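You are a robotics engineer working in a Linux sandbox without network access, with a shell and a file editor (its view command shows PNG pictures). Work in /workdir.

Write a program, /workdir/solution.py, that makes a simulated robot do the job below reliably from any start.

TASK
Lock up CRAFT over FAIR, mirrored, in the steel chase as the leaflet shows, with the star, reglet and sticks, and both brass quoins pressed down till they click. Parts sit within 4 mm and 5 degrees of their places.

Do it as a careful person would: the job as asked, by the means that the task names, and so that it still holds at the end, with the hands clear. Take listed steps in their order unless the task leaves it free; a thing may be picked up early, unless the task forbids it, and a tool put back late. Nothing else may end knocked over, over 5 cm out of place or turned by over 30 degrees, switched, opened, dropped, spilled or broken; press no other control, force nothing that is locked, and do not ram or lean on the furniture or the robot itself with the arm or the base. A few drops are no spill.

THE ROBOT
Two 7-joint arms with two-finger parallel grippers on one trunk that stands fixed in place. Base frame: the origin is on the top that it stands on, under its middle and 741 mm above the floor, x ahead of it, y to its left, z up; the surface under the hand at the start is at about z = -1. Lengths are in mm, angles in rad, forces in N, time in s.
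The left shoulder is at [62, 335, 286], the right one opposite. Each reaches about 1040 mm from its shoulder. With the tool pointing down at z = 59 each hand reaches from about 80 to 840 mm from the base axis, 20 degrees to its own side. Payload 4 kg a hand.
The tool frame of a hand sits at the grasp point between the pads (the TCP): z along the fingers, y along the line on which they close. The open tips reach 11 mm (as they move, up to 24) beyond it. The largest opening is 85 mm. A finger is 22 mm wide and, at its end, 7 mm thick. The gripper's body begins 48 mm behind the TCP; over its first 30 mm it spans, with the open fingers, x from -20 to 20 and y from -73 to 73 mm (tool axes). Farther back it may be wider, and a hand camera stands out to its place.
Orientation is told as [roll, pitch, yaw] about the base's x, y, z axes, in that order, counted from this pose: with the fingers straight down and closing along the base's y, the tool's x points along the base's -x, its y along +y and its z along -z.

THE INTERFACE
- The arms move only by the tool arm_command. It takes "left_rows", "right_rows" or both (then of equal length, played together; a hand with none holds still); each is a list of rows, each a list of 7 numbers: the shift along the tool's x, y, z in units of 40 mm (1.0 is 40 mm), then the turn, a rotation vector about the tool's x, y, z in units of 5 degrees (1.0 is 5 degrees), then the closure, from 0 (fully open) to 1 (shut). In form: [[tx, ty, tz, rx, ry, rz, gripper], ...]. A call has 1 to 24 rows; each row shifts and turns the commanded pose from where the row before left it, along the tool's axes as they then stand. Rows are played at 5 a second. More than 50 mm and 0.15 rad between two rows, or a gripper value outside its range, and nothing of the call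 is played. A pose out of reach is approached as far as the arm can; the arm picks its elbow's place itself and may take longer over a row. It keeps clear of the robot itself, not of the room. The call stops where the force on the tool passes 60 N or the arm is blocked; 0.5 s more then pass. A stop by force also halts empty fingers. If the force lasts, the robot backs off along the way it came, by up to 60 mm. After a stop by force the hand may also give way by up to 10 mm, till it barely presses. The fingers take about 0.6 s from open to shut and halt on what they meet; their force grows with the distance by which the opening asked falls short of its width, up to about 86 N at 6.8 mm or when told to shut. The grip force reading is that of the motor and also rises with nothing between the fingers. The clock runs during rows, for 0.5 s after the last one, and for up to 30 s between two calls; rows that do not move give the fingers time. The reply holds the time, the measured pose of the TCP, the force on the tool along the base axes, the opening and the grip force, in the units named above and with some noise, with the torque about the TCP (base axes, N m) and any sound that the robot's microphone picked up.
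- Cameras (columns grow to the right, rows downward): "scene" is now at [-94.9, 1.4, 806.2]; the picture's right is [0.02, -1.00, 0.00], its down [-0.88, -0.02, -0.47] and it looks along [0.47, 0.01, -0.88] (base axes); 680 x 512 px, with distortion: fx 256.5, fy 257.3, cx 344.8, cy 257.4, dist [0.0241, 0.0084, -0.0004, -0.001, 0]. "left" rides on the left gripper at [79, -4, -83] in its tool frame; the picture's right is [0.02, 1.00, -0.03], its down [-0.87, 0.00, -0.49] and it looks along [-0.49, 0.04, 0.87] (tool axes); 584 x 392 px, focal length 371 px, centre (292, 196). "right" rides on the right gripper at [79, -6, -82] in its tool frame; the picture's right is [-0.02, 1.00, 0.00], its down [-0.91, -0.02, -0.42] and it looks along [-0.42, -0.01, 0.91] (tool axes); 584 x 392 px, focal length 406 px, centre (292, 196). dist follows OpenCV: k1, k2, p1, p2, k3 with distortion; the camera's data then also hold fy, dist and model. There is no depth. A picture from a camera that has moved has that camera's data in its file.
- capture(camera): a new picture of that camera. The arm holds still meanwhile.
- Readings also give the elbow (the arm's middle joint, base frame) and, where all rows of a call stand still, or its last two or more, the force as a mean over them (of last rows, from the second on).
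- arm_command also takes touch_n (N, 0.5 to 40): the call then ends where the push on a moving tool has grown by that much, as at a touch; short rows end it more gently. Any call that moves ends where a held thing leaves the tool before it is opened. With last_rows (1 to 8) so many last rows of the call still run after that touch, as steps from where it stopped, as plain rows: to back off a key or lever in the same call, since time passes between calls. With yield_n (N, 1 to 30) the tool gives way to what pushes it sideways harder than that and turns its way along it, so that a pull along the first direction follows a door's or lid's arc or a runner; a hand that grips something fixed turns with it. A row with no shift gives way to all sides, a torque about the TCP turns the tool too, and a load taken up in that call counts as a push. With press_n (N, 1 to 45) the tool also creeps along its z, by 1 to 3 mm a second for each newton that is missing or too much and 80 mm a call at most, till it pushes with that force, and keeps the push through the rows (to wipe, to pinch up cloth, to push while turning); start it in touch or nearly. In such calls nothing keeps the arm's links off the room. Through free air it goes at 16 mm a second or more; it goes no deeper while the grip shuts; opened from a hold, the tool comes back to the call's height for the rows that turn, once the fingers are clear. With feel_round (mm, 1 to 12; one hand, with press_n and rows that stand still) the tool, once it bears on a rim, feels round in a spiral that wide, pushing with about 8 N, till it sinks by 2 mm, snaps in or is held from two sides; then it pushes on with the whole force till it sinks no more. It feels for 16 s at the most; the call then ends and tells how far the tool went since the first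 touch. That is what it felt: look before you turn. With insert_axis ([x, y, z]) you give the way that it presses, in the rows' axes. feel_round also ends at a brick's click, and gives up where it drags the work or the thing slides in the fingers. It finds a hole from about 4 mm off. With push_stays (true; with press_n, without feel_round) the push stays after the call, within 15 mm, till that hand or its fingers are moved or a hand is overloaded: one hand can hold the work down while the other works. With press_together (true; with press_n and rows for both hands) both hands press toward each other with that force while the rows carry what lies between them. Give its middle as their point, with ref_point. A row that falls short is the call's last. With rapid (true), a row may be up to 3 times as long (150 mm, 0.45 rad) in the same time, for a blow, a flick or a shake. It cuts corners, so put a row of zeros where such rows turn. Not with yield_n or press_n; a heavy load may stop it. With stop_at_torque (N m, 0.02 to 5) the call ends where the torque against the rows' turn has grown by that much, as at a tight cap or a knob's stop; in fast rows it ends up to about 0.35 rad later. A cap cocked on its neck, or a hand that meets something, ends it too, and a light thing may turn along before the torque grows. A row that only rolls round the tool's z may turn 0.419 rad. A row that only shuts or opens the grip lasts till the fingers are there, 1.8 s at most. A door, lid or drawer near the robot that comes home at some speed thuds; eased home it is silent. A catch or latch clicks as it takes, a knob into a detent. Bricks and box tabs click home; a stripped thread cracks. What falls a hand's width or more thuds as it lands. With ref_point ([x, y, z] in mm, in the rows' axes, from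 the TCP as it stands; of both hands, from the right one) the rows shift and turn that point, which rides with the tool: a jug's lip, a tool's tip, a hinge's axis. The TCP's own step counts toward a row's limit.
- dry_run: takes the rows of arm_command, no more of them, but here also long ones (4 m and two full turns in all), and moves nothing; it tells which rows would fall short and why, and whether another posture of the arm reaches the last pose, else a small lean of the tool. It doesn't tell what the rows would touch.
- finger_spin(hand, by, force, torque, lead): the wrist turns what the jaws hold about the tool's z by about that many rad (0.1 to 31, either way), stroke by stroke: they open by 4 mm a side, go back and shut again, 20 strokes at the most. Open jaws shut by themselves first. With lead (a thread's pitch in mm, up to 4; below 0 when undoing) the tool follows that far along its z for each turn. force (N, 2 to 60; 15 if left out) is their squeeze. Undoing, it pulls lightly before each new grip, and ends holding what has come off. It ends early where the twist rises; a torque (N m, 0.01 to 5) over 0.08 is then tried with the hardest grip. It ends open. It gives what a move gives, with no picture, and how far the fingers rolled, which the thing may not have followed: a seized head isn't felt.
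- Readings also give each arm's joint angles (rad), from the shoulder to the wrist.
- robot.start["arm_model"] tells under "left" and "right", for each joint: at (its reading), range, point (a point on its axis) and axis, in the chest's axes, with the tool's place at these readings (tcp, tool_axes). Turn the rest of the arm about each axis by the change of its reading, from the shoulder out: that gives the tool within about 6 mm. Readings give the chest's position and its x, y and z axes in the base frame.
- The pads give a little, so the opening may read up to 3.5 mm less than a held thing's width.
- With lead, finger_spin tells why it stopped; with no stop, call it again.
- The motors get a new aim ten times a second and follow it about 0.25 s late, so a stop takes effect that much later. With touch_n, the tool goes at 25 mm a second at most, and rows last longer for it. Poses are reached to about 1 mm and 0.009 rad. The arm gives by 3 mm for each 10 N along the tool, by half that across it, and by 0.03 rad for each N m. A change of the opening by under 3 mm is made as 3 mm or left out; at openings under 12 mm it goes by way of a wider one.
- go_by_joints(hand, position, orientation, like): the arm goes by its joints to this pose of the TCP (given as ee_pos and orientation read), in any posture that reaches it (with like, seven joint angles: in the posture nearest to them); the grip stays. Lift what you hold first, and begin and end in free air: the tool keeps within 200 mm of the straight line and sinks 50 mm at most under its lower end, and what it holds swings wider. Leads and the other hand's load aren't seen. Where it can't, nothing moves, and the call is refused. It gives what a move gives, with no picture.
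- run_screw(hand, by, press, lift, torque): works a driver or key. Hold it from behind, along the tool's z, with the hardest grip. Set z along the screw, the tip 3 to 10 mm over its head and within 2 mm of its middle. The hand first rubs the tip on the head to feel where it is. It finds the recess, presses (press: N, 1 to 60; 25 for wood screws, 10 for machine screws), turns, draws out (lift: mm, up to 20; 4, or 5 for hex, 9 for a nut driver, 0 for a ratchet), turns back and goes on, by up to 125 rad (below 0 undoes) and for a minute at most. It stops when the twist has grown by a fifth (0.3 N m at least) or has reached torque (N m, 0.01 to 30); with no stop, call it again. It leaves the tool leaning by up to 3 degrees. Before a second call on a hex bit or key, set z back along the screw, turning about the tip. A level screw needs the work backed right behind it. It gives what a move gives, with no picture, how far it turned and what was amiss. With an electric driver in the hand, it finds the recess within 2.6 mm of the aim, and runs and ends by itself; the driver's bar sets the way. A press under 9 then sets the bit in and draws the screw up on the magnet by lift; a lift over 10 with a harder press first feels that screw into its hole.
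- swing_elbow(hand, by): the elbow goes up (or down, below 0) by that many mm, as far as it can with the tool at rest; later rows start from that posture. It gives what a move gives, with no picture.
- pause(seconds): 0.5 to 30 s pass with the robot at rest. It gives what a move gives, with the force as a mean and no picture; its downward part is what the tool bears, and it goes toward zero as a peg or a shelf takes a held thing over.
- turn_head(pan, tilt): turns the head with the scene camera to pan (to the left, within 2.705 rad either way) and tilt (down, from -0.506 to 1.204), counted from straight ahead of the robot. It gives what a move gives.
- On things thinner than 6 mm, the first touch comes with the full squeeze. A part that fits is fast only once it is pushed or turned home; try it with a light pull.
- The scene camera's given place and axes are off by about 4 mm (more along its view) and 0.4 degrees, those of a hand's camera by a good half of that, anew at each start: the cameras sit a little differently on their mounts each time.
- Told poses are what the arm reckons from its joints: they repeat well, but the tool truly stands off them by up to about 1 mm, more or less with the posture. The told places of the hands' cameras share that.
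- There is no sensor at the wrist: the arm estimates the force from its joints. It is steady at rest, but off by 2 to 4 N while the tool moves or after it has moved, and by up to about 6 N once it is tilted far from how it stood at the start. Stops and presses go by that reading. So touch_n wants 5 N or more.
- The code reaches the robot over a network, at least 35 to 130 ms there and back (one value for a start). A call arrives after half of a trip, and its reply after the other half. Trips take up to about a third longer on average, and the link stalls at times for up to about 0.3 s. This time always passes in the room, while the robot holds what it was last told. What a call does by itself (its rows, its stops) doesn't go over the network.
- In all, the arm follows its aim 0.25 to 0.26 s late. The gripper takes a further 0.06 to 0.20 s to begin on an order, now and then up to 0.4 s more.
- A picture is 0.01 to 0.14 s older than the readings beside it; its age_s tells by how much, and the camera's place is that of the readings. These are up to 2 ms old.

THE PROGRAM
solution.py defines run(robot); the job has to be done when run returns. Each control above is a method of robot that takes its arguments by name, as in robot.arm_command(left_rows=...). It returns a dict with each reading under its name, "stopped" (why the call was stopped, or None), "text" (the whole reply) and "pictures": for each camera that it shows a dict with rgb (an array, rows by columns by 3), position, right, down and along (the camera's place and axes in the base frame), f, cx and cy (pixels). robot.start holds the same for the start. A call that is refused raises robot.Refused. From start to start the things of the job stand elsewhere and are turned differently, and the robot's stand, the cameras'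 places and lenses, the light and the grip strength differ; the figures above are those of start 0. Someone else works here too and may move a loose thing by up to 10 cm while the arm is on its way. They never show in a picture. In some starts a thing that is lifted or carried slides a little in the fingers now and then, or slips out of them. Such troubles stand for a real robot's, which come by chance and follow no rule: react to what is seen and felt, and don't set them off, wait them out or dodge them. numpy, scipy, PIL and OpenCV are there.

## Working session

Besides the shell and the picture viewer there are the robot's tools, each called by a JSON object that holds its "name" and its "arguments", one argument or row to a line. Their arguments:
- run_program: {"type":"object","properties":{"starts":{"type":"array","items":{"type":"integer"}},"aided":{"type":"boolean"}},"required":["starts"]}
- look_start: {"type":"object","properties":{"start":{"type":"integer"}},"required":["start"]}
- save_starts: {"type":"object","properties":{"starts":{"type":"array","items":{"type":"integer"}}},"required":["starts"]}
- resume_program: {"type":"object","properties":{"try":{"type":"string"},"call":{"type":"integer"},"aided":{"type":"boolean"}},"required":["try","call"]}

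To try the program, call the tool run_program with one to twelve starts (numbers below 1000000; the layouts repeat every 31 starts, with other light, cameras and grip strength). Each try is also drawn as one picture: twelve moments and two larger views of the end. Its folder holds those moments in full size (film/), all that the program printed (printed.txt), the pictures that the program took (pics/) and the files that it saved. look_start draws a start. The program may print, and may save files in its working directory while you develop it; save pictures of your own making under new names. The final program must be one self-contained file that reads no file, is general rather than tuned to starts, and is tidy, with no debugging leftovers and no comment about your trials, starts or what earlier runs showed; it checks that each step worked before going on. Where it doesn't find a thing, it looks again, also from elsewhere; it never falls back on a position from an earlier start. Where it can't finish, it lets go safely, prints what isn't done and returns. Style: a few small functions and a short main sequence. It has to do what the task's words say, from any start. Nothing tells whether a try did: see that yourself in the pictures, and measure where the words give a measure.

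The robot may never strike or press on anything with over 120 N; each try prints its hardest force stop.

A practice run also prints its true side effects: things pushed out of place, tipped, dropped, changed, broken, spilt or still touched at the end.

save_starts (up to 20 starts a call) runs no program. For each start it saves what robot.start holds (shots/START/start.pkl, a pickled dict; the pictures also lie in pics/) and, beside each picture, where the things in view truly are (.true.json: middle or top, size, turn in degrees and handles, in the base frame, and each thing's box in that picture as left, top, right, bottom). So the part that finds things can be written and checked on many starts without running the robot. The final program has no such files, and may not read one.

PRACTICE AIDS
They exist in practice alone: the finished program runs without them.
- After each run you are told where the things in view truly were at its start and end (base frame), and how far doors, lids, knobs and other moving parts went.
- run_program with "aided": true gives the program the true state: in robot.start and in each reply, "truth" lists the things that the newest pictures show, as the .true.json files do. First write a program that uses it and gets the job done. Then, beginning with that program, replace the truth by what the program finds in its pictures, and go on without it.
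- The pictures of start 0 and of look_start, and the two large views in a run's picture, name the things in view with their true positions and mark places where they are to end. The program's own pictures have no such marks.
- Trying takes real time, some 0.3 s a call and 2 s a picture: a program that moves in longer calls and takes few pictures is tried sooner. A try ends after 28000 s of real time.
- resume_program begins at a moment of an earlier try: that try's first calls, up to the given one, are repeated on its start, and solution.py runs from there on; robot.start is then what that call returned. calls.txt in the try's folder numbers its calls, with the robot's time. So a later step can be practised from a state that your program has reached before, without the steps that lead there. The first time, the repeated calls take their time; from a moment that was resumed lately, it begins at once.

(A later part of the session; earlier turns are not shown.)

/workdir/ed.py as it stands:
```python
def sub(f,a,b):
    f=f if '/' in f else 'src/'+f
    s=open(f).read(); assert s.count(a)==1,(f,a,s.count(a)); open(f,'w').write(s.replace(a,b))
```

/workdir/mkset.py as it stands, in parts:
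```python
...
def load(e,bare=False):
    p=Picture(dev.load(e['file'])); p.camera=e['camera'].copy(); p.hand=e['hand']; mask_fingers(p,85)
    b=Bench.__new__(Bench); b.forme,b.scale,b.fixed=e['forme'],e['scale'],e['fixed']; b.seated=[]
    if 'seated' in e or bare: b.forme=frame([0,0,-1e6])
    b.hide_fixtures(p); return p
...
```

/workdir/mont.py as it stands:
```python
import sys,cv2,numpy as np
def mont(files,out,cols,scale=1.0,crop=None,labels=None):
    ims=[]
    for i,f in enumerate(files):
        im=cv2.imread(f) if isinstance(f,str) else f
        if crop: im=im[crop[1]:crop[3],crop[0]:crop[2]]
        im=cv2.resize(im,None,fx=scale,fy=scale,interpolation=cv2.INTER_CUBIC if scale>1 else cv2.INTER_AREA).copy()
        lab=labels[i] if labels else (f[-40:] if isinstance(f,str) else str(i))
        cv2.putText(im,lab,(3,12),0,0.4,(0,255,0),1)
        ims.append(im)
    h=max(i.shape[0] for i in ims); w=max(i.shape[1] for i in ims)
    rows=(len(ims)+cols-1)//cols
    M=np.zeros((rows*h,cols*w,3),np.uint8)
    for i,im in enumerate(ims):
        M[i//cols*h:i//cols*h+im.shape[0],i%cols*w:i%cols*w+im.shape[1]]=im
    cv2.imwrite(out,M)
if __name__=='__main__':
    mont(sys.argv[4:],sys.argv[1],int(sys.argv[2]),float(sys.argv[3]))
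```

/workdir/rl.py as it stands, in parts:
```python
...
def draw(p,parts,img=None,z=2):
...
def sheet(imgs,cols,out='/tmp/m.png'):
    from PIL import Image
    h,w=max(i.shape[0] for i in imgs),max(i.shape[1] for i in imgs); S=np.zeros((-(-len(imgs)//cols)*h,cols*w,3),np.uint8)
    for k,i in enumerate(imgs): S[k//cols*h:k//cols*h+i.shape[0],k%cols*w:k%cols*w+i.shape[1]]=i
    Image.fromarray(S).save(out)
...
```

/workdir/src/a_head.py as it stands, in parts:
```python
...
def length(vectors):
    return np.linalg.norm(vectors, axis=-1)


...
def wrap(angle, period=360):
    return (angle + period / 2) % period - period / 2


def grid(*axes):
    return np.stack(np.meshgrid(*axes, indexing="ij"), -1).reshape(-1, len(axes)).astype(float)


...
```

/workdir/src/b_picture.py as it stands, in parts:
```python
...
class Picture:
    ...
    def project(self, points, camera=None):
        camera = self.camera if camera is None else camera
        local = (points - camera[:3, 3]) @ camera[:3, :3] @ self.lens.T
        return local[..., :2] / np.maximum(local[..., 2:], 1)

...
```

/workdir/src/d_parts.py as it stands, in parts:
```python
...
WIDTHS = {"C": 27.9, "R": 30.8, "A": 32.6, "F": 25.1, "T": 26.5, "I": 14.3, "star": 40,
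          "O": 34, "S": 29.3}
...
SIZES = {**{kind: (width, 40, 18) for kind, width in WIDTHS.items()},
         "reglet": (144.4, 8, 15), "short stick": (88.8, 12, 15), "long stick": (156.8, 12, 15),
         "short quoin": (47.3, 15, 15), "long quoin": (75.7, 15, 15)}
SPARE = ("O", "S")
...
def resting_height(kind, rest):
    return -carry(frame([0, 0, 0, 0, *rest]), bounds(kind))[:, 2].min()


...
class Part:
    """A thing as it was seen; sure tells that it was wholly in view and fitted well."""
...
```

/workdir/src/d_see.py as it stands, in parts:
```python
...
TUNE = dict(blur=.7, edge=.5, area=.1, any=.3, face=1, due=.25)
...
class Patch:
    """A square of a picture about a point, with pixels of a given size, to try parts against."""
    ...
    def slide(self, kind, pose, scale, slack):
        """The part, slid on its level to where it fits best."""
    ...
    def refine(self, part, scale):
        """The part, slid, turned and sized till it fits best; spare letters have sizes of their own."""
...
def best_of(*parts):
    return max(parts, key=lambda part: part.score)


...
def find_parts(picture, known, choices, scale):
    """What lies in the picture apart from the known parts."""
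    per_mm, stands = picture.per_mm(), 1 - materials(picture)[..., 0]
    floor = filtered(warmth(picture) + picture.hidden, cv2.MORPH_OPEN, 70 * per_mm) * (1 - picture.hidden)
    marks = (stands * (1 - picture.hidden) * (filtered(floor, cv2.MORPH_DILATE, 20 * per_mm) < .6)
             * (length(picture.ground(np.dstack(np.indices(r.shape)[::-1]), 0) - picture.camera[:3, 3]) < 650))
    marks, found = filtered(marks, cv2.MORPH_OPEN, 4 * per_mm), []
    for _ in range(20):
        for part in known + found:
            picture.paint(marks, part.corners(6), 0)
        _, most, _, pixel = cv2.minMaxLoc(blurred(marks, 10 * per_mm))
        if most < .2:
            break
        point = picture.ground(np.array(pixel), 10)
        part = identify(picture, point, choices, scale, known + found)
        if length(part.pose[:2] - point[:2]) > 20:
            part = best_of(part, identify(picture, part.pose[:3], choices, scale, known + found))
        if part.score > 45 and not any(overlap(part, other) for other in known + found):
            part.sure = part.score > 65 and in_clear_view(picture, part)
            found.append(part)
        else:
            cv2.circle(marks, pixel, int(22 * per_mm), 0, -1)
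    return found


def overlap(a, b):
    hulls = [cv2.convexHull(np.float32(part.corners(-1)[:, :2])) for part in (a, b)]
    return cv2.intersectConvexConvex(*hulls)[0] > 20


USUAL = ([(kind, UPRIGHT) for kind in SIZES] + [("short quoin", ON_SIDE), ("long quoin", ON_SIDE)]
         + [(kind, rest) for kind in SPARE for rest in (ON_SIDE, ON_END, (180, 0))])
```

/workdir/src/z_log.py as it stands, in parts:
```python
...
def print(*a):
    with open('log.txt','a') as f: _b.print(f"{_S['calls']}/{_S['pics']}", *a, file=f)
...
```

```bash
cd /workdir && cat src/h_grip.py src/i_job.py src/z_log.py
```

```text
# ---------------------------------------------------------------- gripping

@dataclass
class Grip:
    """A hand's pose on a part, the width between its fingers, and its frame in the part's."""
    hand: Hand
    part: Part
    pose: np.ndarray
    width: float
    hold: np.ndarray
    cost: float = 0

    def balls(self):
        size = np.array(SIZES[self.part.kind]) * self.part.scale - 6
        load = carry(np.linalg.inv(self.hold), grid(np.linspace(-.5, .5, 7), (-.5, .5), (-.5, .5)) * size)
        return np.r_[hand_balls(self.width), np.insert(load, 3, 3, 1)]

    def pose_for(self, at):
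        """The hand's pose that puts the part at a frame."""
        return self.hand.unwound(pose_of(at @ self.hold))


def withdrawn(poses, by):
    poses = np.array(poses)
    poses[..., :3] = carry(frame(poses), [0, 0, by])
    return poses


def has_room(hand, poses, opening, solids):
    return np.minimum(*(room(hand, withdrawn(poses, by), hand_balls(opening), solids) for by in (0, 45)))


def grips_on(bench, part, variants):
    """The free grips on a part among variants of (shift along the fingers' width, height of
    the tips over the part's middle, skew, pitch)."""
    at, found = frame(part.pose), []
    for hand, axis, turn in itertools.product(bench.hands, range(3), (-90, 90)):
        low, high = bounds(part.kind)[[0, -1], axis] * bench.scale
        if abs(at[2, axis]) > .5 or high - low > 70:
            continue
        centred = frame([*at[:3, 3] + at[:3, axis] * (low + high) / 2, heading(at[:3, axis]) + turn])
        span = np.abs(centred[:3, 0] @ at[:3, :3]) @ SIZES[part.kind]
        usable = variants[np.abs(variants[:, 0]) <= max(0, span / 2 - 12)]
        poses = frame(np.insert(usable, (1, 3), 0, 1)) @ frame([0, 0, tip(high - low)])
        poses = hand.unwound(pose_of(centred @ poses))
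        free = has_room(hand, poses, high - low + GAPE, bench.solids(hand, part))
        costs = effort(hand, poses) + np.abs(usable) @ (.03, 0, .15, 0) + usable[:, 1] / 4 + ramp(free, 4, 0)
        found += [Grip(hand, part, pose, high - low, np.linalg.inv(at) @ frame(pose), cost)
                  for pose, cost in zip(poses[free > 1], costs[free > 1])]
    return found


def free_spots(bench, part, rest):
    """Frames at which a part could be laid down handily, and their costs."""
    middle, solids = bench.middle(), bench.solids(None, part)[1:]
    steps = range(-360, 361, 30)
    poses = grid(middle[0] + steps, middle[1] + steps, [resting_height(part.kind, rest) * bench.scale + .5],
                 range(0, 360, 30), *zip(rest))
    along = np.linspace(-.5, .5, 5)[:, None] * (SIZES[part.kind][0], 0, 0)
    farthest = np.maximum(*(length(poses[:, :2] - shoulder[:2]) for shoulder in SHOULDER.values()))
    costs = (length(poses[:, :3] - middle) / 200 + length(poses[:, :3] - part.pose[:3]) / 600
             + 20 * ramp(distance(carry(frame(poses), along), solids).min(1), 50, 15)
             + 5 * ramp(distance(poses[:, :3] + (0, 0, 100), bench.fixed), 150, 50)
             + 5 * ramp(farthest, 640, 720) + 50 * (poses[:, 0] < 100) + 50 * ~bench.on_table(poses[:, :3]))
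    best = np.argsort(costs)[:150]
    return frame(poses[best]), costs[best]


def delivery_costs(bench, grip, targets, clearance=1):
    """What it costs to bring a gripped part to each of the frames; infinite where it cannot."""
    poses, costs = grip.pose_for(targets), np.full(len(targets), np.inf)
    if frame(poses[0])[2, 2] > .45:
        free = has_room(grip.hand, poses, grip.width + 4, bench.solids(grip.hand, grip.part)) > clearance
        costs[free] = (grip.cost + effort(grip.hand, poses) + np.abs(poses[:, 3] - grip.pose[3]) / 150)[free]
    return costs


def first_feasible(bench, options):
    """The cheapest plan that the arms can follow; a plan is a list of (grip, frame to bring it to)."""
    def feasible(grip, target):
        hand, end = grip.hand, grip.pose_for(target)
        stops = [hand.aim, withdrawn(grip.pose, 45), raised(end, 30)]
        legs = [route(hand, a, b, hand_balls(grip.width), bench.solids(hand, grip.part))
                for a, b in zip(stops, stops[1:])]
        return all(leg is not None for leg in legs) and bench.can_follow(
            hand, np.vstack([coarse(legs[0]), grip.pose, coarse(legs[1]), end]))

    plans = [plan for cost, plan in bench.ranked(options)[:10] if cost < 40]
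    return next((plan for plan in plans if all(feasible(*leg) for leg in plan)), None)


def plan_direct(bench, part, target):
    """A plan that takes an upright part from above, by the top of its body, straight to the target."""
    if frame(part.pose)[2, 2] < .9:
        return None
    turns = (0, 90, 180, 270) if part.kind == "star" else (0,) if part.kind in "CRAFT" else (0, 180)
    tips, options = SIZES[part.kind][2] / 2 * bench.scale - (5.5 if "stick" in part.kind else BITE), []
    for grip in grips_on(bench, part, grid((0, -20, 20), [tips], [0], [0])):
        for turn in turns:
            twin = replace(grip, hold=frame([0, 0, 0, turn]) @ grip.hold)
            if abs(twin.hold[1, 1]) > .9:
                options.append((delivery_costs(bench, twin, target[None])[0], [(twin, target)]))
    return first_feasible(bench, options)


def plan_relay(bench, part, rest):
    """A plan that lays a part down on a free spot, tipping it to the given rest if need be."""
    spots, spot_costs = free_spots(bench, part, rest)
    options = []
    for grip in grips_on(bench, part, grid((0, -50, 50), (-4, 0, 2.5, 5), (0, -25, 25), range(-60, 61, 15))):
        if abs((spots[0] @ grip.hold)[2, 1]) < .1:
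            options.append(grip)
    plans = []
    for grip in sorted(options, key=lambda grip: grip.cost)[:60]:
        costs = delivery_costs(bench, grip, spots) + spot_costs
        plans.append((costs.min(), [(grip, spots[costs.argmin()])]))
    return first_feasible(bench, plans)


def plan_handover(bench, part):
    """A plan that rolls a long part upright by passing it from one hand to the other."""
    spots, spot_costs = free_spots(bench, part, UPRIGHT)
    aloft, options = spots @ frame([0, 0, 60, 0, part.pose[4] / 2]), []
    for giver in grips_on(bench, part, grid([-20], (-2, 2), [0], [-15])):
        hand, width = next(hand for hand in bench.hands if hand is not giver.hand), SIZES[part.kind][1] * bench.scale
        hold = (frame([0, 0, 0, 180 * (giver.hold[0, 0] > 0)]) @ frame([-20, 0, -1, 0, 0, -15])
                @ frame([0, 0, tip(width)]))
        taker = Grip(hand, part, hand.aim, width, hold)
        apart = (carry(aloft @ hold, [0, 0, WRIST]) - carry(aloft @ giver.hold, [0, 0, WRIST]))[:, 1]
        costs = (spot_costs + delivery_costs(bench, giver, aloft, 10) + delivery_costs(bench, taker, aloft, 10)
                 + delivery_costs(bench, taker, spots) + 50 * ramp(apart * hand.side, 400, 200))
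        for i in np.argsort(costs)[:3]:
            options.append((costs[i], [(giver, aloft[i]), (replace(taker, pose=taker.pose_for(aloft[i])), spots[i])]))
    return first_feasible(bench, options)


def take(bench, grip):
    """Closes a hand on a part, and checks that it is between the fingers."""
    hand = grip.hand
    hand.opening = grip.width + GAPE
    bench.go(hand, withdrawn(grip.pose, 45))
    if not hand.move(grip.pose, step=6, touch_n=8):
        raise Trouble(f"the fingers met something at the {grip.part.kind}")
    hand.set_opening(grip.width - SQUEEZE)
    print('   gap', hand.reading("finger_gap"), round(grip.width, 1), hand.reading("grip_force"), hand.reading("wrist_force"), (hand.measured() - hand.aim)[:3]) #DEV
    if abs(hand.reading("finger_gap") - grip.width) > 2.5:
        hand.set_opening(grip.width + GAPE)
        raise Trouble(f"the {grip.part.kind} is not between the fingers")
    hand.grip = grip
    bench.loose = [part for part in bench.loose if part is not grip.part]


def let_go(hand, gape):
    width, hand.grip = hand.grip.width, None
    hand.set_opening(width + gape)
    hand.follow(divide([hand.aim, withdrawn(hand.aim, 45)], 15))


def carry_to(bench, grip, target):
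    """Lifts a held part clear and brings it to a frame."""
    hand = grip.hand
    lowest = carry(frame(hand.aim), grip.balls()[:, :3])[:, 2].min()
    hand.follow(divide([hand.aim, raised(hand.aim, max(0, 42 - lowest))], 15))
    bench.go(hand, grip.pose_for(target))


def lay_down(bench, grip, spot):
    carry_to(bench, grip, frame([0, 0, 35]) @ spot)
    grip.hand.move(grip.pose_for(spot), step=5, touch_n=7)
    bench.loose.append(replace(grip.part, pose=pose_of(spot)))
    let_go(grip.hand, 8)


# ---------------------------------------------------------------- the job

@dataclass
class Place:
    """Where a part belongs in the forme, how high the fingertips are as it is let go, and its
    way there: steps of x, y and z off that pose and of the dip of its leading end."""
    kind: str
    x: float
    y: float
    yaw: float
    tips: float
    way: list


def line_of_type(kinds, y, tips):
    """Each block slides up against the head or the reglet, then left against its neighbour."""
    ends, way = np.cumsum([WIDTHS[kind] for kind in kinds]), [(9, -5, 0, 0), (9, 1.3, 0, 0), (-1.3, 1.3, 0, 0)]
    return [Place(kind, end - WIDTHS[kind] / 2, y, 0, tips, way) for kind, end in zip(kinds, ends)]


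# A stick slides in over the rim, packs the type, backs off and dips one end into its slot.
PLACES = [*line_of_type("CRAFT"[::-1], -20, WALL + 1.5),
          Place("reglet", 72.2, -44, 0, FLOOR + 9, [(8, -24, 0, 0), (-2.5, -24, 0, 0), (-1.2, -24, 0, 0)]),
          *line_of_type(["star", *"FAIR"[::-1]], -68, FLOOR + 19),
          Place("short stick", 148.9, -44.4, -90, FLOOR + 23,
                [(8, -7, 2.5, 0), (-1.5, -7, 2.5, 0), (3, -7, 2.5, 0), (3, -7, .5, 6), (3, 2, .5, 6), (3, 1, 0, 0)]),
          Place("long stick", 78.4, -94, 0, FLOOR + 23,
                [(8, -7, 2.5, 0), (8, 1.5, 2.5, 0), (8, -2.1, 2.5, 0), (8, -2.1, .5, 4), (-2, -2.1, .5, 4),
                 (.4, -2.1, .5, 4), (.4, -2.1, 0, 0)]),
          Place("short quoin", 165.7, -44.8, 90, WALL + 2, [(0, 0, 0, 0)]),
          Place("long quoin", 72.6, -110.1, 0, WALL + 2, [(0, 0, 0, 0)])]


def over(bench, place, x, y, height, dip=0):
    """The frame of a part off its place, with its middle at a height."""
    return bench.in_forme(place.x, place.y, 0) @ frame([x, y, height, place.yaw, 0, -dip])


def plan_for(bench, part, place):
    plan = (plan_direct(bench, part, over(bench, place, *place.way[0][:2], HOVER)) or plan_relay(bench, part, UPRIGHT)
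            or (plan_relay(bench, part, ON_SIDE) if part.kind in WIDTHS else plan_handover(bench, part)))
    if not plan:
        raise Trouble(f"the {part.kind} cannot be reached")
    print('  plan', [(g.hand.name, g.pose.round().tolist(), round(float(g.width), 1), g.pose_for(t).round().tolist()) for g, t in plan]) #DEV
    return plan


def known(bench, kind, near):
    parts = [part for part in bench.loose if part.kind == kind and part.sure]
    if not parts:
        raise Trouble(f"no {kind} is found")
    return min(parts, key=lambda part: length(part.pose[:3] - near))


def fetch(bench, place):
    """Finds the part, turns it upright if need be, and holds it over its place."""
    for _ in range(4):
        bench.search([place.kind], bench.last_seen)
        part = known(bench, place.kind, bench.middle())
        grip, bench.last_seen = plan_for(bench, part, place)[0][0], part.pose[:3]
        picture = bench.look(part.pose[:3], 190 + SIZES[part.kind][0] * .7, [grip.hand], grip.pose[3])
        bench.loose.remove(part)
        bench.take_stock(picture)
        (grip, target), *second = plan_for(bench, known(bench, place.kind, part.pose[:3]), place)
        take(bench, grip)
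        grip.hand.capture() #DEV
        for taker, spot in second:
            carry_to(bench, grip, target)
            take(bench, taker)
            taker.hand.capture() #DEV
            let_go(grip.hand, 10)
            bench.park(grip.hand)
            grip, target = taker, spot
        if target[2, 3] > HOVER - 1:
            carry_to(bench, grip, target)
            return grip
        lay_down(bench, grip, target)
    raise Trouble(f"the {place.kind} does not come to lie handily")


def set_in(bench, grip, place):
    """Lowers a held part beside its place, slides it home and lets go."""
    hand = grip.hand
    picture = hand.capture()
    held = Part(place.kind, pose_of(picture.hand @ np.linalg.inv(grip.hold)), bench.scale)
    again = Patch(picture, held.pose[:3], .6).refine(held, bench.scale) #DEV
    print('   held', pose_of(np.linalg.inv(frame(held.pose)) @ frame(again.pose))[[0, 1, 3]], round(again.scale / bench.scale, 3), round(again.score)) #DEV
    picture.paint(picture.hidden, held.corners(3))
    if not bench.follow_chase(picture, 1.5):
        bench.view_chase(hand)
        bench.go(hand, grip.pose_for(over(bench, place, *place.way[0][:2], HOVER)))
    height = place.tips * bench.scale + tip(grip.width) - grip.hold[2, 3]
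    first, *others = [grip.pose_for(over(bench, place, x, y, height + z, dip)) for x, y, z, dip in place.way]
    ok = hand.move(raised(first, 20), first, step=4, touch_n=8)
    print('   down', ok, (hand.measured() - first)[2].round(1), bench.forme[:3, :3].T @ hand.reading("wrist_force")) #DEV
    if hand.measured()[2] > first[2] + 3:
        raise Trouble(f"the {place.kind} does not go down")
    for pose in others: #DEV
        ok = hand.move(pose, step=3, touch_n=16) #DEV
        print('   slide', ok, bench.forme[:3, :3].T @ hand.reading("wrist_force")) #DEV
    let_go(hand, 3)


def push_reglet(bench, hand, place):
    """Pushes the reglet against the first line with the sides of both fingers."""
    hand.opening = 70
    poses = [pose_of(bench.in_forme(place.x, y, FLOOR, 90) @ frame([0, 0, tip(70) + 2.5]) @ frame([-11, 0, 0])) for y in (-76, -47, -52)]
    turn = min((0, 180), key=lambda turn: effort(hand, hand.unwound(poses + np.array([0, 0, 0, turn, 0, 0])))[0])
    start, end, back = hand.unwound(poses + np.array([0, 0, 0, turn, 0, 0]))
    bench.go(hand, raised(start, 35))
    print('   push', hand.move(start, step=5, touch_n=7), hand.move(end, step=3, touch_n=9), hand.reading("wrist_force"))
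    hand.follow([back, raised(back, 45)])


def press(bench, hand, place):
    """Presses a stick or quoin down with the shut fingers, and feels that it is home."""
    quoin = "quoin" in place.kind
    hand.set_opening(0)
    home = np.r_[carry(over(bench, place, 0, 0, (WALL + 6 * quoin) * bench.scale), [0, 0 if quoin else -8 * np.sign(place.yaw + 1), tip(0)]), hand.aim[3:]]
    hand.follow([raised(home, 24)])
    hand.move(raised(home, -4), step=2.5, touch_n=6)
    print('   touch', (hand.measured()[2] - home[2]).round(1), hand.reading("wrist_force"), hand.clicks) #DEV
    if quoin and hand.measured()[2] < home[2] + 10:
        for force in (20, 40):
            hand.move(*[hand.aim] * 6, press_n=force)
            hand.trust_reading(1)
            print('   press', (hand.measured()[2] - home[2]).round(1), hand.reading("wrist_force"), hand.clicks) #DEV
    hand.follow([raised(home, 45)])


def check(bench, hand, place):
    picture = bench.view_chase(hand)
    due = Part(place.kind, pose_of(bench.in_forme(place.x, place.y, FLOOR + SIZES[place.kind][2] / 2, place.yaw)), bench.scale)
    seen = Patch(picture, due.pose[:3], .6).refine(due, bench.scale)
    print('   CHECK', place.kind, pose_of(np.linalg.inv(frame(due.pose)) @ frame(seen.pose))[[0, 1, 3]], round(seen.score))


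def recover(bench):
    """Frees the hands after a failed step; what is still held goes back to where it lay."""
    for hand in bench.hands:
        with suppress(Trouble):
            if hand.holds():
                lay_down(bench, hand.grip, frame(hand.grip.part.pose))
        with suppress(Trouble):
            if hand.grip:
                hand.capture() #DEV
                bench.last_seen = hand.aim[:3] * (1, 1, 0)
                let_go(hand, 8)
                bench.look(bench.last_seen, 300) #DEV
            elif hand.aim[2] < 80:
                hand.move(withdrawn(hand.aim, 50), step=15)


def run(robot):
    bench = Bench(robot)
    for hand in bench.hands:
        hand.move(np.r_[hand.aim[:2], 400, hand.aim[3:]])
    for hand in bench.hands:
        straighten(hand)
    find_fixtures(bench)
    for hand in bench.hands:
        calibrate(bench, hand)
    bench.last_seen = bench.middle()
    bench.search([place.kind for place in PLACES], bench.middle())
    for place in PLACES:
        for attempt in range(3):
            print(place.kind, attempt, max(h.reply['clock'] for h in bench.hands))
            bench.whim = attempt
            try:
                grip = fetch(bench, place)
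                set_in(bench, grip, place)
                if place.kind == "reglet":
                    push_reglet(bench, grip.hand, place)
                elif place.kind not in WIDTHS:
                    press(bench, grip.hand, place)
                check(bench, grip.hand, place)
                break
            except Trouble as trouble:
                print('TROUBLE', trouble)
                recover(bench)
    for hand in bench.hands:
        bench.park(hand)


import builtins as _b, pickle as _p, time as _t, traceback as _tb
np.set_printoptions(suppress=True, precision=2, linewidth=200)
_S = dict(calls=0, pics=0, meta=[], bench=None, t0=_t.time())
def print(*a):
    with open('log.txt','a') as f: _b.print(f"{_S['calls']}/{_S['pics']}", *a, file=f)
_KNOWN = ('clock','ee_pos','orientation','wrist_force','mean force','torque','finger_gap','grip_force','joint angles','elbow','joints allow','chest ','head pan')
class _Spy:
    def __init__(s, robot): s._r = robot; s.start = robot.start; s.Refused = robot.Refused
    def __getattr__(s, name):
        def call(**k):
            r = getattr(s._r, name)(**k); _S['calls'] += 1
            odd = [l[:150] for l in r['text'].split('\n') if not any(w in l.split(':')[0] for w in _KNOWN) and 'as much as was asked' not in l]
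            if odd and name not in ('dry_run', 'capture'): print('   !', odd)
            return r
        return call
_cap, _init, _run = Hand.capture, Bench.__init__, run
def _capture(self):
    p = _cap(self); b = _S['bench']; _S['pics'] += 1
    _S['meta'].append(dict(name=self.name, camera=p.camera, hand=p.hand, gap=float(self.reading('finger_gap')), call=_S['calls'], forme=b.forme, scale=b.scale, fixed=b.fixed,
        loose=[(q.kind, q.pose, q.scale, q.score, q.sure) for q in b.loose], grip=self.grip and (self.grip.part.kind, self.grip.hold), cal=[(h.shift, h.mount_error) for h in b.hands]))
    _p.dump(_S['meta'], open('meta.pkl', 'wb'))
    return p
def _binit(self, robot): _S['bench'] = self; _init(self, robot)
Hand.capture, Bench.__init__ = _capture, _binit
def run(robot):
    try: _run(_Spy(robot))
    except Exception: print('CRASH', _tb.format_exc())
    print('END', round(_t.time() - _S['t0']), round(_t.process_time()))
```

```bash
cd /workdir && cat mkset.py pix.py rl.py t10.py ed.py build.sh; cut -c1-200 src/d_q_net.py; cat src/c_edges.py; cat t13.py
```

```text
from rl import *
import vis
from multiprocessing import Pool
LAY=pickle.load(open('tmp/layouts.pkl','rb'))
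def entries():
    out=[]
    for d in sorted(glob.glob('shots/*'),key=lambda d:int(d[6:])):
        s=int(d[6:]); L=LAY[s%31]; st=dev.start(s)
        for h in('left','right'):
            cam=Picture(st['pictures'][h]).camera; H=np.eye(4); H[:3,:3]=Rotation.from_euler('xyz',st[h+'_orientation']).as_matrix(); H[:3,3]=st[h+'_ee_pos']
            up=frame([0,0,-L['z']]); out.append(dict(file=f'{d}/pics/000_{h}.png',start=s,camera=up@cam,hand=up@H,gap=85,forme=L['forme'],scale=L['k'],fixed=L['fixed'],truth=L['parts'],cal=False))
    for run in vis.RUNS:
        for p in vis.runpics(run):
            L=LAY[p.start%31]; out.append(dict(file=p.file,start=p.start,camera=p.camera,hand=p.hand,gap=85,forme=L['forme'],scale=L['k'],fixed=L['fixed'],truth=L['parts'],cal=False))
    for run in sorted(glob.glob('runs/*')):
        if not os.path.exists(run+'/meta.pkl') or 'resum' in run: continue
        s=int(run.split('start')[-1]); L=LAY[s%31]; left=list(L['parts'])
        seated=[]; checks={}; log=open(run+'/log.txt').read()
        import re
        for n,kind,x,y,sc in re.findall(r'/(\d+) +CHECK ([a-zA-Z ]+) \[ *(\S+) +(\S+) +.*\] (-?\d+)',log): checks[int(n)]=kind
        for n,(m,f) in enumerate(zip(pickle.load(open(run+'/meta.pkl','rb')),files(run)),1):
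            if n in checks:
                last=PLACES.index(seated[-1]) if seated else -1
                seated=seated+[pl for pl in PLACES[last+1:] if pl.kind==checks[n]][:1]
                if not(s==33 and n>80): out.append(dict(file=f,start=s,camera=m['camera'],hand=m['hand'],gap=85,forme=m['forme'],scale=L['k'],fixed=m['fixed'],truth=[],cal=True,seated=[(q.kind,q.x,q.y,q.yaw) for q in seated]))
            if m['grip']:
                c=(m['hand']@np.linalg.inv(m['grip'][1]))[:2,3]; left=[q for q in left if not (length(q['xy']-c)<15)]
            elif m['gap']>80: out.append(dict(file=f,start=s,camera=m['camera'],hand=m['hand'],gap=85,forme=m['forme'],scale=L['k'],fixed=m['fixed'],truth=left,cal=True))
    return out
def load(e,bare=False):
    p=Picture(dev.load(e['file'])); p.camera=e['camera'].copy(); p.hand=e['hand']; mask_fingers(p,85)
    b=Bench.__new__(Bench); b.forme,b.scale,b.fixed=e['forme'],e['scale'],e['fixed']; b.seated=[]
    if 'seated' in e or bare: b.forme=frame([0,0,-1e6])
    b.hide_fixtures(p); return p
def work(e):
    p=load(e); parts=[]
    for t in e['truth']:
        kind=t['kind']; k=t['k'] if kind in SPARE else e['scale']
        if t['tilt']==0: opts=[(t['yaw'],UPRIGHT)]
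        elif 'quoin' in kind: opts=[(t['yaw']+a,ON_SIDE) for a in(0,90,180,270)]
        elif t['tilt']==180: opts=[(t['yaw'],(180,0))]
        else: opts=[(t['yaw']+a,ON_SIDE if t['h']>39 else ON_END) for a in(0,90,180,270)]
        if t['tilt']==0 and 'quoin' in kind: opts.append((t['yaw']+90,UPRIGHT))
        poses=[np.array([*t['xy'],resting_height(kind,r)*k,y,*r]) for y,r in opts]
        for q in poses: q[:2]=carry(frame(q),-bounds(kind).mean(0)*k)[:2]
        if not p.shows(poses[0][None,:3])[0] or length(poses[0][:3]-p.camera[:3,3])>600: continue
        P=Patch(p,poses[0][:3],.6); c=[P.slide(kind,q,k,12) for q in poses]; i=np.argmax([x.score for x in c]); q=c[i]
        if not in_clear_view(p,q): continue
        parts.append(dict(kind=kind,pose=q.pose,k=k,score=q.score,off=(q.pose-poses[i])[:2]))
    if 'seated' in e:
        x,y,_,yaw=pose_of(e['forme'])[:4]; k=e['scale']; fit,share=fit_chase([p],np.r_[x,y,yaw,k,np.zeros(6)],np.r_[3,3,1.5,np.zeros(7)],(8,5,3,2)); e['forme']=frame([*fit[:2],0,fit[2]])
        for kind,x,y,yaw in e['seated']*int(share>.5):
            dx,dy={'short stick':(2.5,0),'long stick':(1,-2)}.get(kind,(.3,-.3))
            q=Part(kind,pose_of(e['forme']@frame([x*k+dx,y*k+dy,(FLOOR+SIZES[kind][2]/2)*k,yaw])),k)
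            parts.append(dict(kind=kind,pose=q.pose,k=k,score=100,off=np.zeros(2)))
    e['parts']=parts; return e
if __name__=='__main__':
    print([round(np.mean([p['h'] for p in L['parts'] if p['kind'] in 'CRAFTI'])/22/L['k'],2) for L in LAY.values()])
    cv2.setNumThreads(1)
    with Pool(2) as pool: E=pool.map(work,entries(),8)
    pickle.dump(E,open('tmp/set.pkl','wb')); P=[p for e in E for p in e['parts']]
    print(len(E),len(P),np.percentile([length(p['off']) for p in P],[50,90,97,99]),np.percentile([p['score'] for p in P],[1,3,10,50]))
from mkset import *
CL=['table','wood','ink','red','brown','brass']
def labels(p,e):
    lab=np.full(p.hidden.shape,255,np.uint8); P=lambda x:np.int32(p.project(x)*16); k=np.ones((3,3)); inside='seated' in e
    parts=[Part(q['kind'],q['pose'],q['k']) for q in e['parts']]
    if len(e['truth'])==17 and not e['cal']: lab[:]=7
    for q in parts: p.paint(lab,q.corners(16),0) if not inside else 0
    p.paint(lab,carry(e['forme'],np.insert(FLANGE,2,4,1)*e['scale']),6)
    for t in e['truth']: p.paint(lab,carry(frame([*t['xy'],15,t['yaw']]),CUBE*(max(70,SIZES[t['kind']][0]*1.35),70,50)),255) if not any(length(q.pose[:2]-t['xy'])<10 for q in parts) else 0
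    if inside:
        for q in parts: p.paint(lab,q.corners(2),255)
    taken=np.zeros_like(lab)
    for q in sorted(parts,key=lambda q:q.kind not in WIDTHS):
        at=frame(q.pose)*[q.scale,q.scale,q.scale,1]; mats,pieces,face=shape(q.kind); m=np.zeros((2,*lab.shape),np.uint8)
        for pc in pieces: cv2.fillConvexPoly(m[0],cv2.convexHull(P(carry(at,pc[pc[:,2]>7] if inside else pc))),1,shift=4)
        for l in face: cv2.fillPoly(m[1],[P(carry(at,x)) for x in l],1,shift=4)
        if (p.camera[:3,3]-at[:3,3])@at[:3,2]<0: m[1]&=~m[0]
        m[0]&=~m[1]
        if not inside: lab[cv2.dilate(m[0]|m[1],k,iterations=2)>0]=255
        elif q.kind in WIDTHS: p.paint(taken,q.corners(.5),1)
        else: m&=~taken
        for mm,mat in zip(m,mats): lab[cv2.erode(mm,k,iterations=1+inside)>0]=CL.index(mat.replace('star','red'))
    lab[p.hidden>0]=255; return lab
def work(e):
    p=load(e,True); lab=labels(p,e); F=features(p); rng=np.random.default_rng(0); out=[]
    for c in range(8):
        f=F[lab==c]
        if len(f): f=f[rng.permutation(len(f))[:int(len(f)**.5*[4,4,4,4,4,4,1,1][c])]]; out.append(np.c_[f,np.full(len(f),c*(c<6)),np.full(len(f),e['start']+1000*('seated' in e))])
    return np.float32(np.vstack(out))
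if __name__=='__main__':
    E=[e for e in pickle.load(open('tmp/set.pkl','rb')) if e['parts'] and min(q['score'] for q in e['parts'])>25]; cv2.setNumThreads(1)
    with Pool(2) as pool: X=np.vstack(pool.map(work,E,8))
    np.save('tmp/X.npy',X); print(X.shape,np.bincount(X[:,-2].astype(int)))
import glob, pickle, os, sys, time
import dev
from mont import mont
for _f in sorted(glob.glob('/workdir/src/[a-i]_*.py')): exec(compile(open(_f).read(),_f,'exec'))
np.set_printoptions(suppress=True, precision=2, linewidth=200)
def mask_fingers(picture,gap):
    y, z = gap / 2, -tip(gap)
    pad = [(y, z), (y + 7, z), (y + 14, z + 7), (y + 14, z + 45), (y, z + 45)]
    links = [(y, z + 40), (y + 34, z + 38), (70, 62), (10, 62)]
    for side, (outline, half) in itertools.product((-1, 1), ((pad, 11), (links, 17))):
        corners = [(x, side * y, z) for y, z in outline for x in (-half, half)]
        picture.paint(picture.hidden, carry(picture.hand, corners), border=7)
def rundir(r): return glob.glob(f'/workdir/runs/*{r}')[-1] if '/' not in r else r
def files(run): return [f for f in sorted(glob.glob(run+'/pics/*.png'),key=lambda f:int(os.path.basename(f).split('_')[0])) if 'scene' not in f and '/000_' not in f]
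def getpic(run,n):
    """picture number n (1-based as in the log) and a bench as it was then"""
    run=rundir(run); m=pickle.load(open(run+'/meta.pkl','rb'))[n-1]; f=files(run)[n-1]
    p=Picture(dev.load(f)); p.camera=m['camera']; p.hand=m['hand']; p.file=f; p.meta=m; mask_fingers(p,m['gap'])
    b=Bench.__new__(Bench); b.forme,b.scale,b.fixed=m['forme'],m['scale'],m['fixed']; b.loose=[Part(*q) for q in m['loose']]; b.hands=[]; b.seated=[]
    return p,b
def draw(p,parts,img=None,z=2):
    img=cv2.resize(np.uint8(np.clip(p.rgb,0,255)),None,fx=z,fy=z,interpolation=cv2.INTER_CUBIC) if img is None else img
    for q in parts:
        at=frame(q.pose)*[q.scale,q.scale,q.scale,1]; _,pieces,face=shape(q.kind)
        P=lambda x:np.int32(((p.project(carry(at,x))+.5)*z-.5)*16)
        for pc in pieces: cv2.polylines(img,[cv2.convexHull(P(pc))],True,(0,255,0) if q.sure else (0,160,255),1,cv2.LINE_AA,4)
        for l in face[1:]: cv2.polylines(img,[P(x) for x in l],True,(0,255,255),1,cv2.LINE_AA,4)
        u=np.int32(p.project(q.pose[:3])*z); cv2.putText(img,f'{q.kind} {q.score:.0f}',(int(u[0])+20,int(u[1])-30),0,.55,(255,0,255),2)
    return img
def sheet(imgs,cols,out='/tmp/m.png'):
    from PIL import Image
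    h,w=max(i.shape[0] for i in imgs),max(i.shape[1] for i in imgs); S=np.zeros((-(-len(imgs)//cols)*h,cols*w,3),np.uint8)
    for k,i in enumerate(imgs): S[k//cols*h:k//cols*h+i.shape[0],k%cols*w:k%cols*w+i.shape[1]]=i
    Image.fromarray(S).save(out)
if __name__=='__main__':
    imgs=[]; z=float(sys.argv[2])
    for a in sys.argv[3:]:
        r,ns=a.split(':')
        for n in ns.split(','):
            p,b=getpic(r,int(n)); i=draw(p,[],z=z); cv2.putText(i,f'{r}:{n}',(4,16),0,.55,(0,255,0),2); imgs.append(i)
    sheet(imgs,int(sys.argv[1]))
from rl import *
imgs=[]
for r,n,kind,rest in (('36',46,'R',UPRIGHT),('41',66,'I',UPRIGHT),('38',60,'R',UPRIGHT),('38',71,'F',UPRIGHT),('38',84,'short quoin',ON_SIDE),('33',20,'T',UPRIGHT),('33',41,'C',UPRIGHT)):
    p,b=getpic(r,n); b.hide_fixtures(p)
    pt=p.ground(np.array([285.,168]),10)
    q=identify(p,pt,[(kind,rest)],b.scale); q2=identify(p,pt,USUAL,b.scale)
    print(r,n,b.scale,q.pose,q.scale,q.score,q2.kind,q2.score,[(x.kind,x.pose[:2]) for x in b.loose if length(x.pose[:2]-pt[:2])<60])
    P=Patch(p,pt,.6); c=np.int32(p.project(q.pose[:3])*3); i=draw(p,[q],z=3)[c[1]-140:c[1]+140,c[0]-180:c[0]+180]
    imgs.append(i)
    for m in (shape(kind)[0][0],'ink'):
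        x=cv2.resize(np.uint8(np.clip(128+P.maps[m]*400,0,255))[250-47:250+47,250-60:250+60],None,fx=3,fy=3); imgs.append(np.dstack([x]*3))
    x=cv2.resize(np.uint8(layers(p)[3]*255*(1-p.hidden*.5)),None,fx=.61,fy=.61); imgs.append(np.dstack([x]*3))
sheet(imgs,4)
def sub(f,a,b):
    f=f if '/' in f else 'src/'+f
    s=open(f).read(); assert s.count(a)==1,(f,a,s.count(a)); open(f,'w').write(s.replace(a,b))
cd /workdir; cat src/[a-i]_*.py src/z_log.py > solution.py; python3 -c "import solution"
# A small net that tells the material of a pixel from its features; rows begin with their bias.
MATERIALS = ("ground", "wood", "ink", "red", "brown", "brass")
FIRST_LAYER = np.float32([
    (110, -7, 351, -27, -175, -13, -263, -144, -123, 240, -50, 360, -161),
    (-181, -108, 443, 176, 276, 823, -2554, 3, -1480, 1991, -287, -136, 2293),
    (-88, -85, -282, -54, 36, 310, 379, -170, 972, -53, -43, 359, 126),
    (-148, 31, 544, 255, -723, 1956, -665, 422, -1851, 524, 775, -2860, 941),
    (-326, 128, 443, -40, -151, 950, -517, 7, 240, 273, 24, -597, 801),
    (-39, 40, 212, -494, -80, 1880, -2555, -27, -1903, 2978, 103, -865, 482),
    (487, 23, -405, -43, -556, 484, 257, -101, 215, 112, 635, -1442, -322),
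    (-76, 8, -2, 205, -90, -29, 2093, 306, -717, -190, 199, -136, -1919),
    (123, 71, -289, 183, -37, 1701, -1000, -95, -853, 768, 62, -3392, 1268),
    (-168, -291, 70, 175, 525, -1235, -79, -273, 869, -76, -554, 1353, 558)]) / 100
SECOND_LAYER = np.float32([
    (42, 20, -23, -36, -2, 12, -3, -5, -1, 19, 10),
    (-23, 27, 10, 19, 12, -31, 5, 13, 31, 10, -6),
    (13, -34, 12, -14, 4, -15, 20, -11, -6, -2, -11),
    (3, 18, -20, 16, -18, 16, 5, -22, -15, -10, 2),
    (-35, -8, 21, -4, -21, 22, -20, 34, 6, -29, -17),
    (-3, -24, 0, 19, 25, -4, -7, -10, -14, 12, 24)]) / 10


def find_edges(picture, camera, edges, reach):
    """For short edges in space: which are seen, a pixel on each as seen, and their normals."""
    along = np.linspace(.15, .85, 9)[:, None]
    pixels = picture.project(edges[:, :1] + along * (edges[:, 1:] - edges[:, :1]), camera)
    normals = (pixels[:, -1] - pixels[:, 0])[:, ::-1] * (-1, 1)
    normals /= length(normals)[:, None] + 1e-9
    offsets = np.arange(-reach - 1, reach + 1.01, .125)
    across = pixels[:, :, None] + offsets[:, None] * normals[:, None, None]
    profile = sample(blurred(picture.rgb.mean(2), .7), across).mean(1)
    contrast = np.abs(profile[:, 16:] - profile[:, :-16]) / (profile.mean(1, keepdims=True) + 20)
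    seen = (contrast.max(1) > .06) & sample(1 - picture.hidden, across, 0).all((1, 2))
    found = pixels[:, 4] + offsets[contrast.argmax(1) + 8, None] * normals
    return seen, found[seen], normals[seen]


def chase_edges(eye):
    """Pieces of those edges of the chase that stand out alone as seen from the eye."""
    edges = []
    for outline, z, usable in ((WELL, WALL, lambda slant: not 0 < slant < .25),
                               (WELL, FLOOR, lambda slant: slant > .45),
                               (RIM, WALL, lambda slant: slant > .55 or slant < -.25),
                               (FLANGE, FLOOR, lambda slant: 0 < slant < .4)):
        corners = np.c_[outline, np.full(len(outline), z)]
        for a, b in zip(corners, np.roll(corners, -1, 0)):
            inward = np.cross(b - a, [0, 0, 1]) / length(b - a)
            if usable((eye - a) @ inward / (eye[2] - z)):
                points = np.linspace(a, b, int(length(b - a) / 13) + 1)
                edges += zip(points[:-1], points[1:])
    return np.array(edges)


def fit_chase(pictures, guess, spread, reaches):
    """Fits the forme's [x, y, yaw, scale] and the six errors of the camera's mount to the edges
    in the pictures. Gives these and the share of the edges that agree."""
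    def in_view(values, picture, edges):
        at = frame([values[0], values[1], 0, values[2]])
        return picture.camera @ frame(values[4:]), carry(at, edges * values[3])

    def errors(change):
        misses = []
        for picture, model, (seen, pixels, normals) in zip(pictures, models, found):
            camera, middles = in_view(guess + change * spread, picture, model[seen].mean(1))
            misses.append(((picture.project(middles, camera) - pixels) * normals).sum(1))
        return np.concatenate(misses)

    to_forme = np.linalg.inv(frame([guess[0], guess[1], 0, guess[2]]))
    models = [chase_edges(carry(to_forme, p.camera[:3, 3]) / guess[3]) for p in pictures]
    change = np.zeros(len(guess))
    for reach in reaches:
        found = [find_edges(p, *in_view(guess + change * spread, p, model), reach)
                 for p, model in zip(pictures, models)]
        change = least_squares(lambda c: np.r_[errors(c), np.tile(c / 10, 50)], change,
                               loss="cauchy", f_scale=reach / 5).x
    return guess + change * spread, np.sum(np.abs(errors(change)) < 1) / (len(errors(change)) + 5)


from mkset import *
imgs=[]
for s in (1,2,9,14,15,20,28,30):
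    L=LAY[s]; sc=Picture(dev.start(s)['pictures']['scene']); i=cv2.resize(np.uint8(sc.rgb),None,fx=2,fy=2,interpolation=cv2.INTER_CUBIC)
    for t in L['parts']: cv2.circle(i,np.int32(sc.project(np.r_[t['xy'],8])*2).tolist(),16,(0,255,0))
    imgs.append(i[340:700,380:1020])
sheet(imgs,3)
```

```bash
cd /workdir && python3 - <<'E'
from ed import sub
sub('d_see.py','np.indices(r.shape)','np.indices(stands.shape)')
E
cat > bm.py <<'E'
import os; os.environ['OPENBLAS_NUM_THREADS']='1'
from mkset import *
import rl, json
E=[e for e in pickle.load(open('tmp/set.pkl','rb')) if e['parts'] and 'seated' not in e]
SYM={'star':90,'I':180,'O':180,'S':180}
def sym(k): return SYM.get(k,360 if k in WIDTHS else 180)
def ident(picture, point, choices, scale):
    rough, patch = [], Patch(picture, point, 1.8)
    for kind, rest in choices:
        yaws, slack = (range(0, 180, 5), 32) if SIZES[kind][0] > 80 else (range(0, 360, 12), 14)
        poses = grid(*zip(point[:2]), [resting_height(kind, rest) * scale], yaws, *zip(rest))
        rough += [best_of(*(patch.slide(kind, pose, scale, slack) for pose in half)) for half in np.split(poses, 2)]
    patch = Patch(picture, point, .6)
    return [patch.refine(part, scale) for part in sorted(rough, key=lambda part: -part.score)[:9]]
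def work(a):
    i,tune=a; TUNE.update(tune); e=E[i]; p=load(e); out=[]; rng=np.random.default_rng(i)
    for j in rng.permutation(len(e['parts']))[:2]:
        t=e['parts'][j]
        if t['score']<25: continue
        fine=ident(p,np.r_[t['pose'][:2]+rng.normal(0,4,2),10],USUAL,e['scale'])
        def right(q):
            per=360 if ('quoin' in t['kind'] and t['pose'][4]) else sym(t['kind'])
            if t['kind'] in SPARE: return q.kind in SPARE
            return q.kind==t['kind'] and abs(q.pose[4]-t['pose'][4])<1 and abs(wrap(q.pose[3]-t['pose'][3],per))<15
        g=[q for q in fine if right(q)]; b=[q for q in fine if not right(q)]
        g=best_of(*g) if g else None; b=best_of(*b) if b else None
        out.append(dict(i=i,j=int(j),kind=t['kind'],rest=t['pose'][4:],h=p.camera[2,3],cal=e['cal'],g=g.score if g else 0,b=b.score if b else 0,bk=b and (b.kind,tuple(b.pose[4:])),rank=min([n for n,q in enumerate(fine) if right(q)],default=9),
            dyaw=wrap(g.pose[3]-t['pose'][3],sym(t['kind'])) if g else 99,off=(g.pose[:2]-t['pose'][:2]+t['off']) if g else np.array([9,9]),ds=g.scale/t['k'] if g else 0))
    return out
def bench(tune,step=4,show=True):
    with Pool(2) as pool: R=sum(pool.map(work,[(i,tune) for i in range(0,len(E),step)],4),[])
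    m=np.array([(r['g']-r['b'])/max(r['g'],r['b'],1) for r in R]); need=np.array([r['kind'] not in SPARE for r in R])
    c=[r for r in R if r['cal'] and r['g'] and r['kind'] not in SPARE]
    print(tune,len(R),'wrong',(m<0).sum(),'(needed',((m<0)&need).sum(),') margins',np.percentile(m,[3,10,25,50]).round(3),'off',np.percentile([length(r['off']) for r in c],[50,90,98]),'yaw',np.percentile([abs(r['dyaw']) for r in c],[50,90,98]),flush=True)
    if show:
        for r,x in zip(R,m):
            if x<.02: print('  ',r['i'],r['j'],r['kind'],r['rest'],round(r['h']),round(r['g']),round(r['b']),r['bk'],r['rank'])
    return R
if __name__=='__main__':
    cv2.setNumThreads(1); base=dict(TUNE)
    for a in sys.argv[2:]:
        t=time.time(); R=bench({**base,**eval(f'dict({a})')},int(sys.argv[1]),len(sys.argv)==3); print(round(time.time()-t))
    pickle.dump(R,open('tmp/R.pkl','wb'))
E
python3 bm.py 3 ""
```

```text
{'blur': 0.7, 'edge': 0.5, 'area': 0.1, 'any': 0.3, 'face': 1, 'due': 0.25} 328 wrong 16 (needed 14 ) margins [-0.11  0.09  0.2   0.3 ] off [1.42 2.79 5.54] yaw [0.5  1.   2.06]
   57 1 S [0. 0.] 325 89 131 ('C', (np.float64(0.0), np.float64(0.0))) 4
   60 3 short quoin [89.9  0. ] 371 89 94 ('short quoin', (np.float64(0.0), np.float64(0.0))) 2
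   66 0 F [0. 0.] 418 170 239 ('reglet', (np.float64(0.0), np.float64(0.0))) 2
   111 6 long quoin [89.9  0. ] 419 220 222 ('long quoin', (np.float64(0.0), np.float64(0.0))) 2
   123 1 long quoin [89.9  0. ] 379 171 171 ('long quoin', (np.float64(0.0), np.float64(0.0))) 0
   132 1 short quoin [89.9  0. ] 419 92 95 ('short quoin', (np.float64(0.0), np.float64(0.0))) 2
   147 3 long quoin [0. 0.] 412 106 124 ('long quoin', (np.float64(89.9), np.float64(0.0))) 0
   180 0 F [0. 0.] 431 191 276 ('reglet', (np.float64(0.0), np.float64(0.0))) 2
   186 4 short quoin [89.9  0. ] 394 144 144 ('short quoin', (np.float64(0.0), np.float64(0.0))) 0
   222 1 I [0. 0.] 383 140 157 ('short stick', (np.float64(0.0), np.float64(0.0))) 0
   231 0 C [0. 0.] 401 242 258 ('long stick', (np.float64(0.0), np.float64(0.0))) 0
   234 0 F [0. 0.] 331 0 147 ('reglet', (np.float64(0.0), np.float64(0.0))) 9
   384 3 long quoin [89.9  0. ] 401 228 346 ('reglet', (np.float64(0.0), np.float64(0.0))) 1
   447 2 S [0. 0.] 295 20 177 ('long stick', (np.float64(0.0), np.float64(0.0))) 6
   462 4 long quoin [89.9  0. ] 400 134 161 ('reglet', (np.float64(0.0), np.float64(0.0))) 3
   525 1 short quoin [89.9  0. ] 375 98 102 ('short quoin', (np.float64(0.0), np.float64(0.0))) 0
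   579 1 short quoin [89.9  0. ] 370 98 173 ('short stick', (np.float64(0.0), np.float64(0.0))) 4
   585 2 long quoin [89.9  0. ] 313 150 225 ('long stick', (np.float64(0.0), np.float64(0.0))) 1
67
```

```bash
cd /workdir && python3 - <<'E'
from ed import sub
sub('./bm.py',"b=[q for q in fine if not right(q)]","b=[q for q in fine if not right(q) and overlap(q,Part(t['kind'],t['pose'],t['k']))]")
sub('./bm.py',"out.append(dict(i=i,","out.append(dict(G=g and (g.kind,g.pose,g.scale,g.score,True),B=b and (b.kind,b.pose,b.scale,b.score),i=i,")
sub('./bm.py',"tuple(b.pose[4:])","b.pose[4:].tolist()")
E
cat > bv.py <<'E'
from bm import *
R=pickle.load(open('tmp/R.pkl','rb')); R=sorted(R,key=lambda r:(r['g']-r['b'])/max(r['g'],r['b'],1))[:int(sys.argv[1])]; imgs=[]
for r in R:
    e=E[r['i']]; p=load(e); t=e['parts'][r['j']]; c=np.int32(p.project(t['pose'][:3])*3)
    for q in ([],[Part(*r['B'])]):
        i=np.pad(draw(p,q,z=3),((120,120),(120,120),(0,0)))[c[1]:c[1]+240,c[0]:c[0]+240].copy(); 
        if not q: cv2.putText(i,f"{r['i']} {r['kind']} {r['g']:.0f}",(2,14),0,.5,(0,255,0),1)
        else: cv2.putText(i,f"{r['bk'][0]} {r['b']:.0f}",(2,14),0,.5,(0,255,0),1)
        imgs.append(i)
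sheet(imgs,8)
E
python3 bm.py 2 "" && python3 bv.py 20
```

```text
{'blur': 0.7, 'edge': 0.5, 'area': 0.1, 'any': 0.3, 'face': 1, 'due': 0.25} 497 wrong 6 (needed 5 ) margins [0.05 0.11 0.21 0.31] off [1.4  2.69 5.15] yaw [0.5  1.5  1.91]
   60 3 short quoin [89.9  0. ] 371 89 94 ('short quoin', [0.0, 0.0]) 2
   76 1 short quoin [89.9  0. ] 381 106 106 ('short quoin', [0.0, 0.0]) 2
   86 2 I [0. 0.] 341 0 63 ('short stick', [0.0, 0.0]) 9
   132 1 short quoin [89.9  0. ] 419 92 95 ('short quoin', [0.0, 0.0]) 2
   186 4 short quoin [89.9  0. ] 394 144 144 ('short quoin', [0.0, 0.0]) 0
   224 1 S [0. 0.] 416 99 138 ('C', [0.0, 0.0]) 2
   462 4 long quoin [89.9  0. ] 400 134 137 ('long quoin', [0.0, 0.0]) 3
101
```

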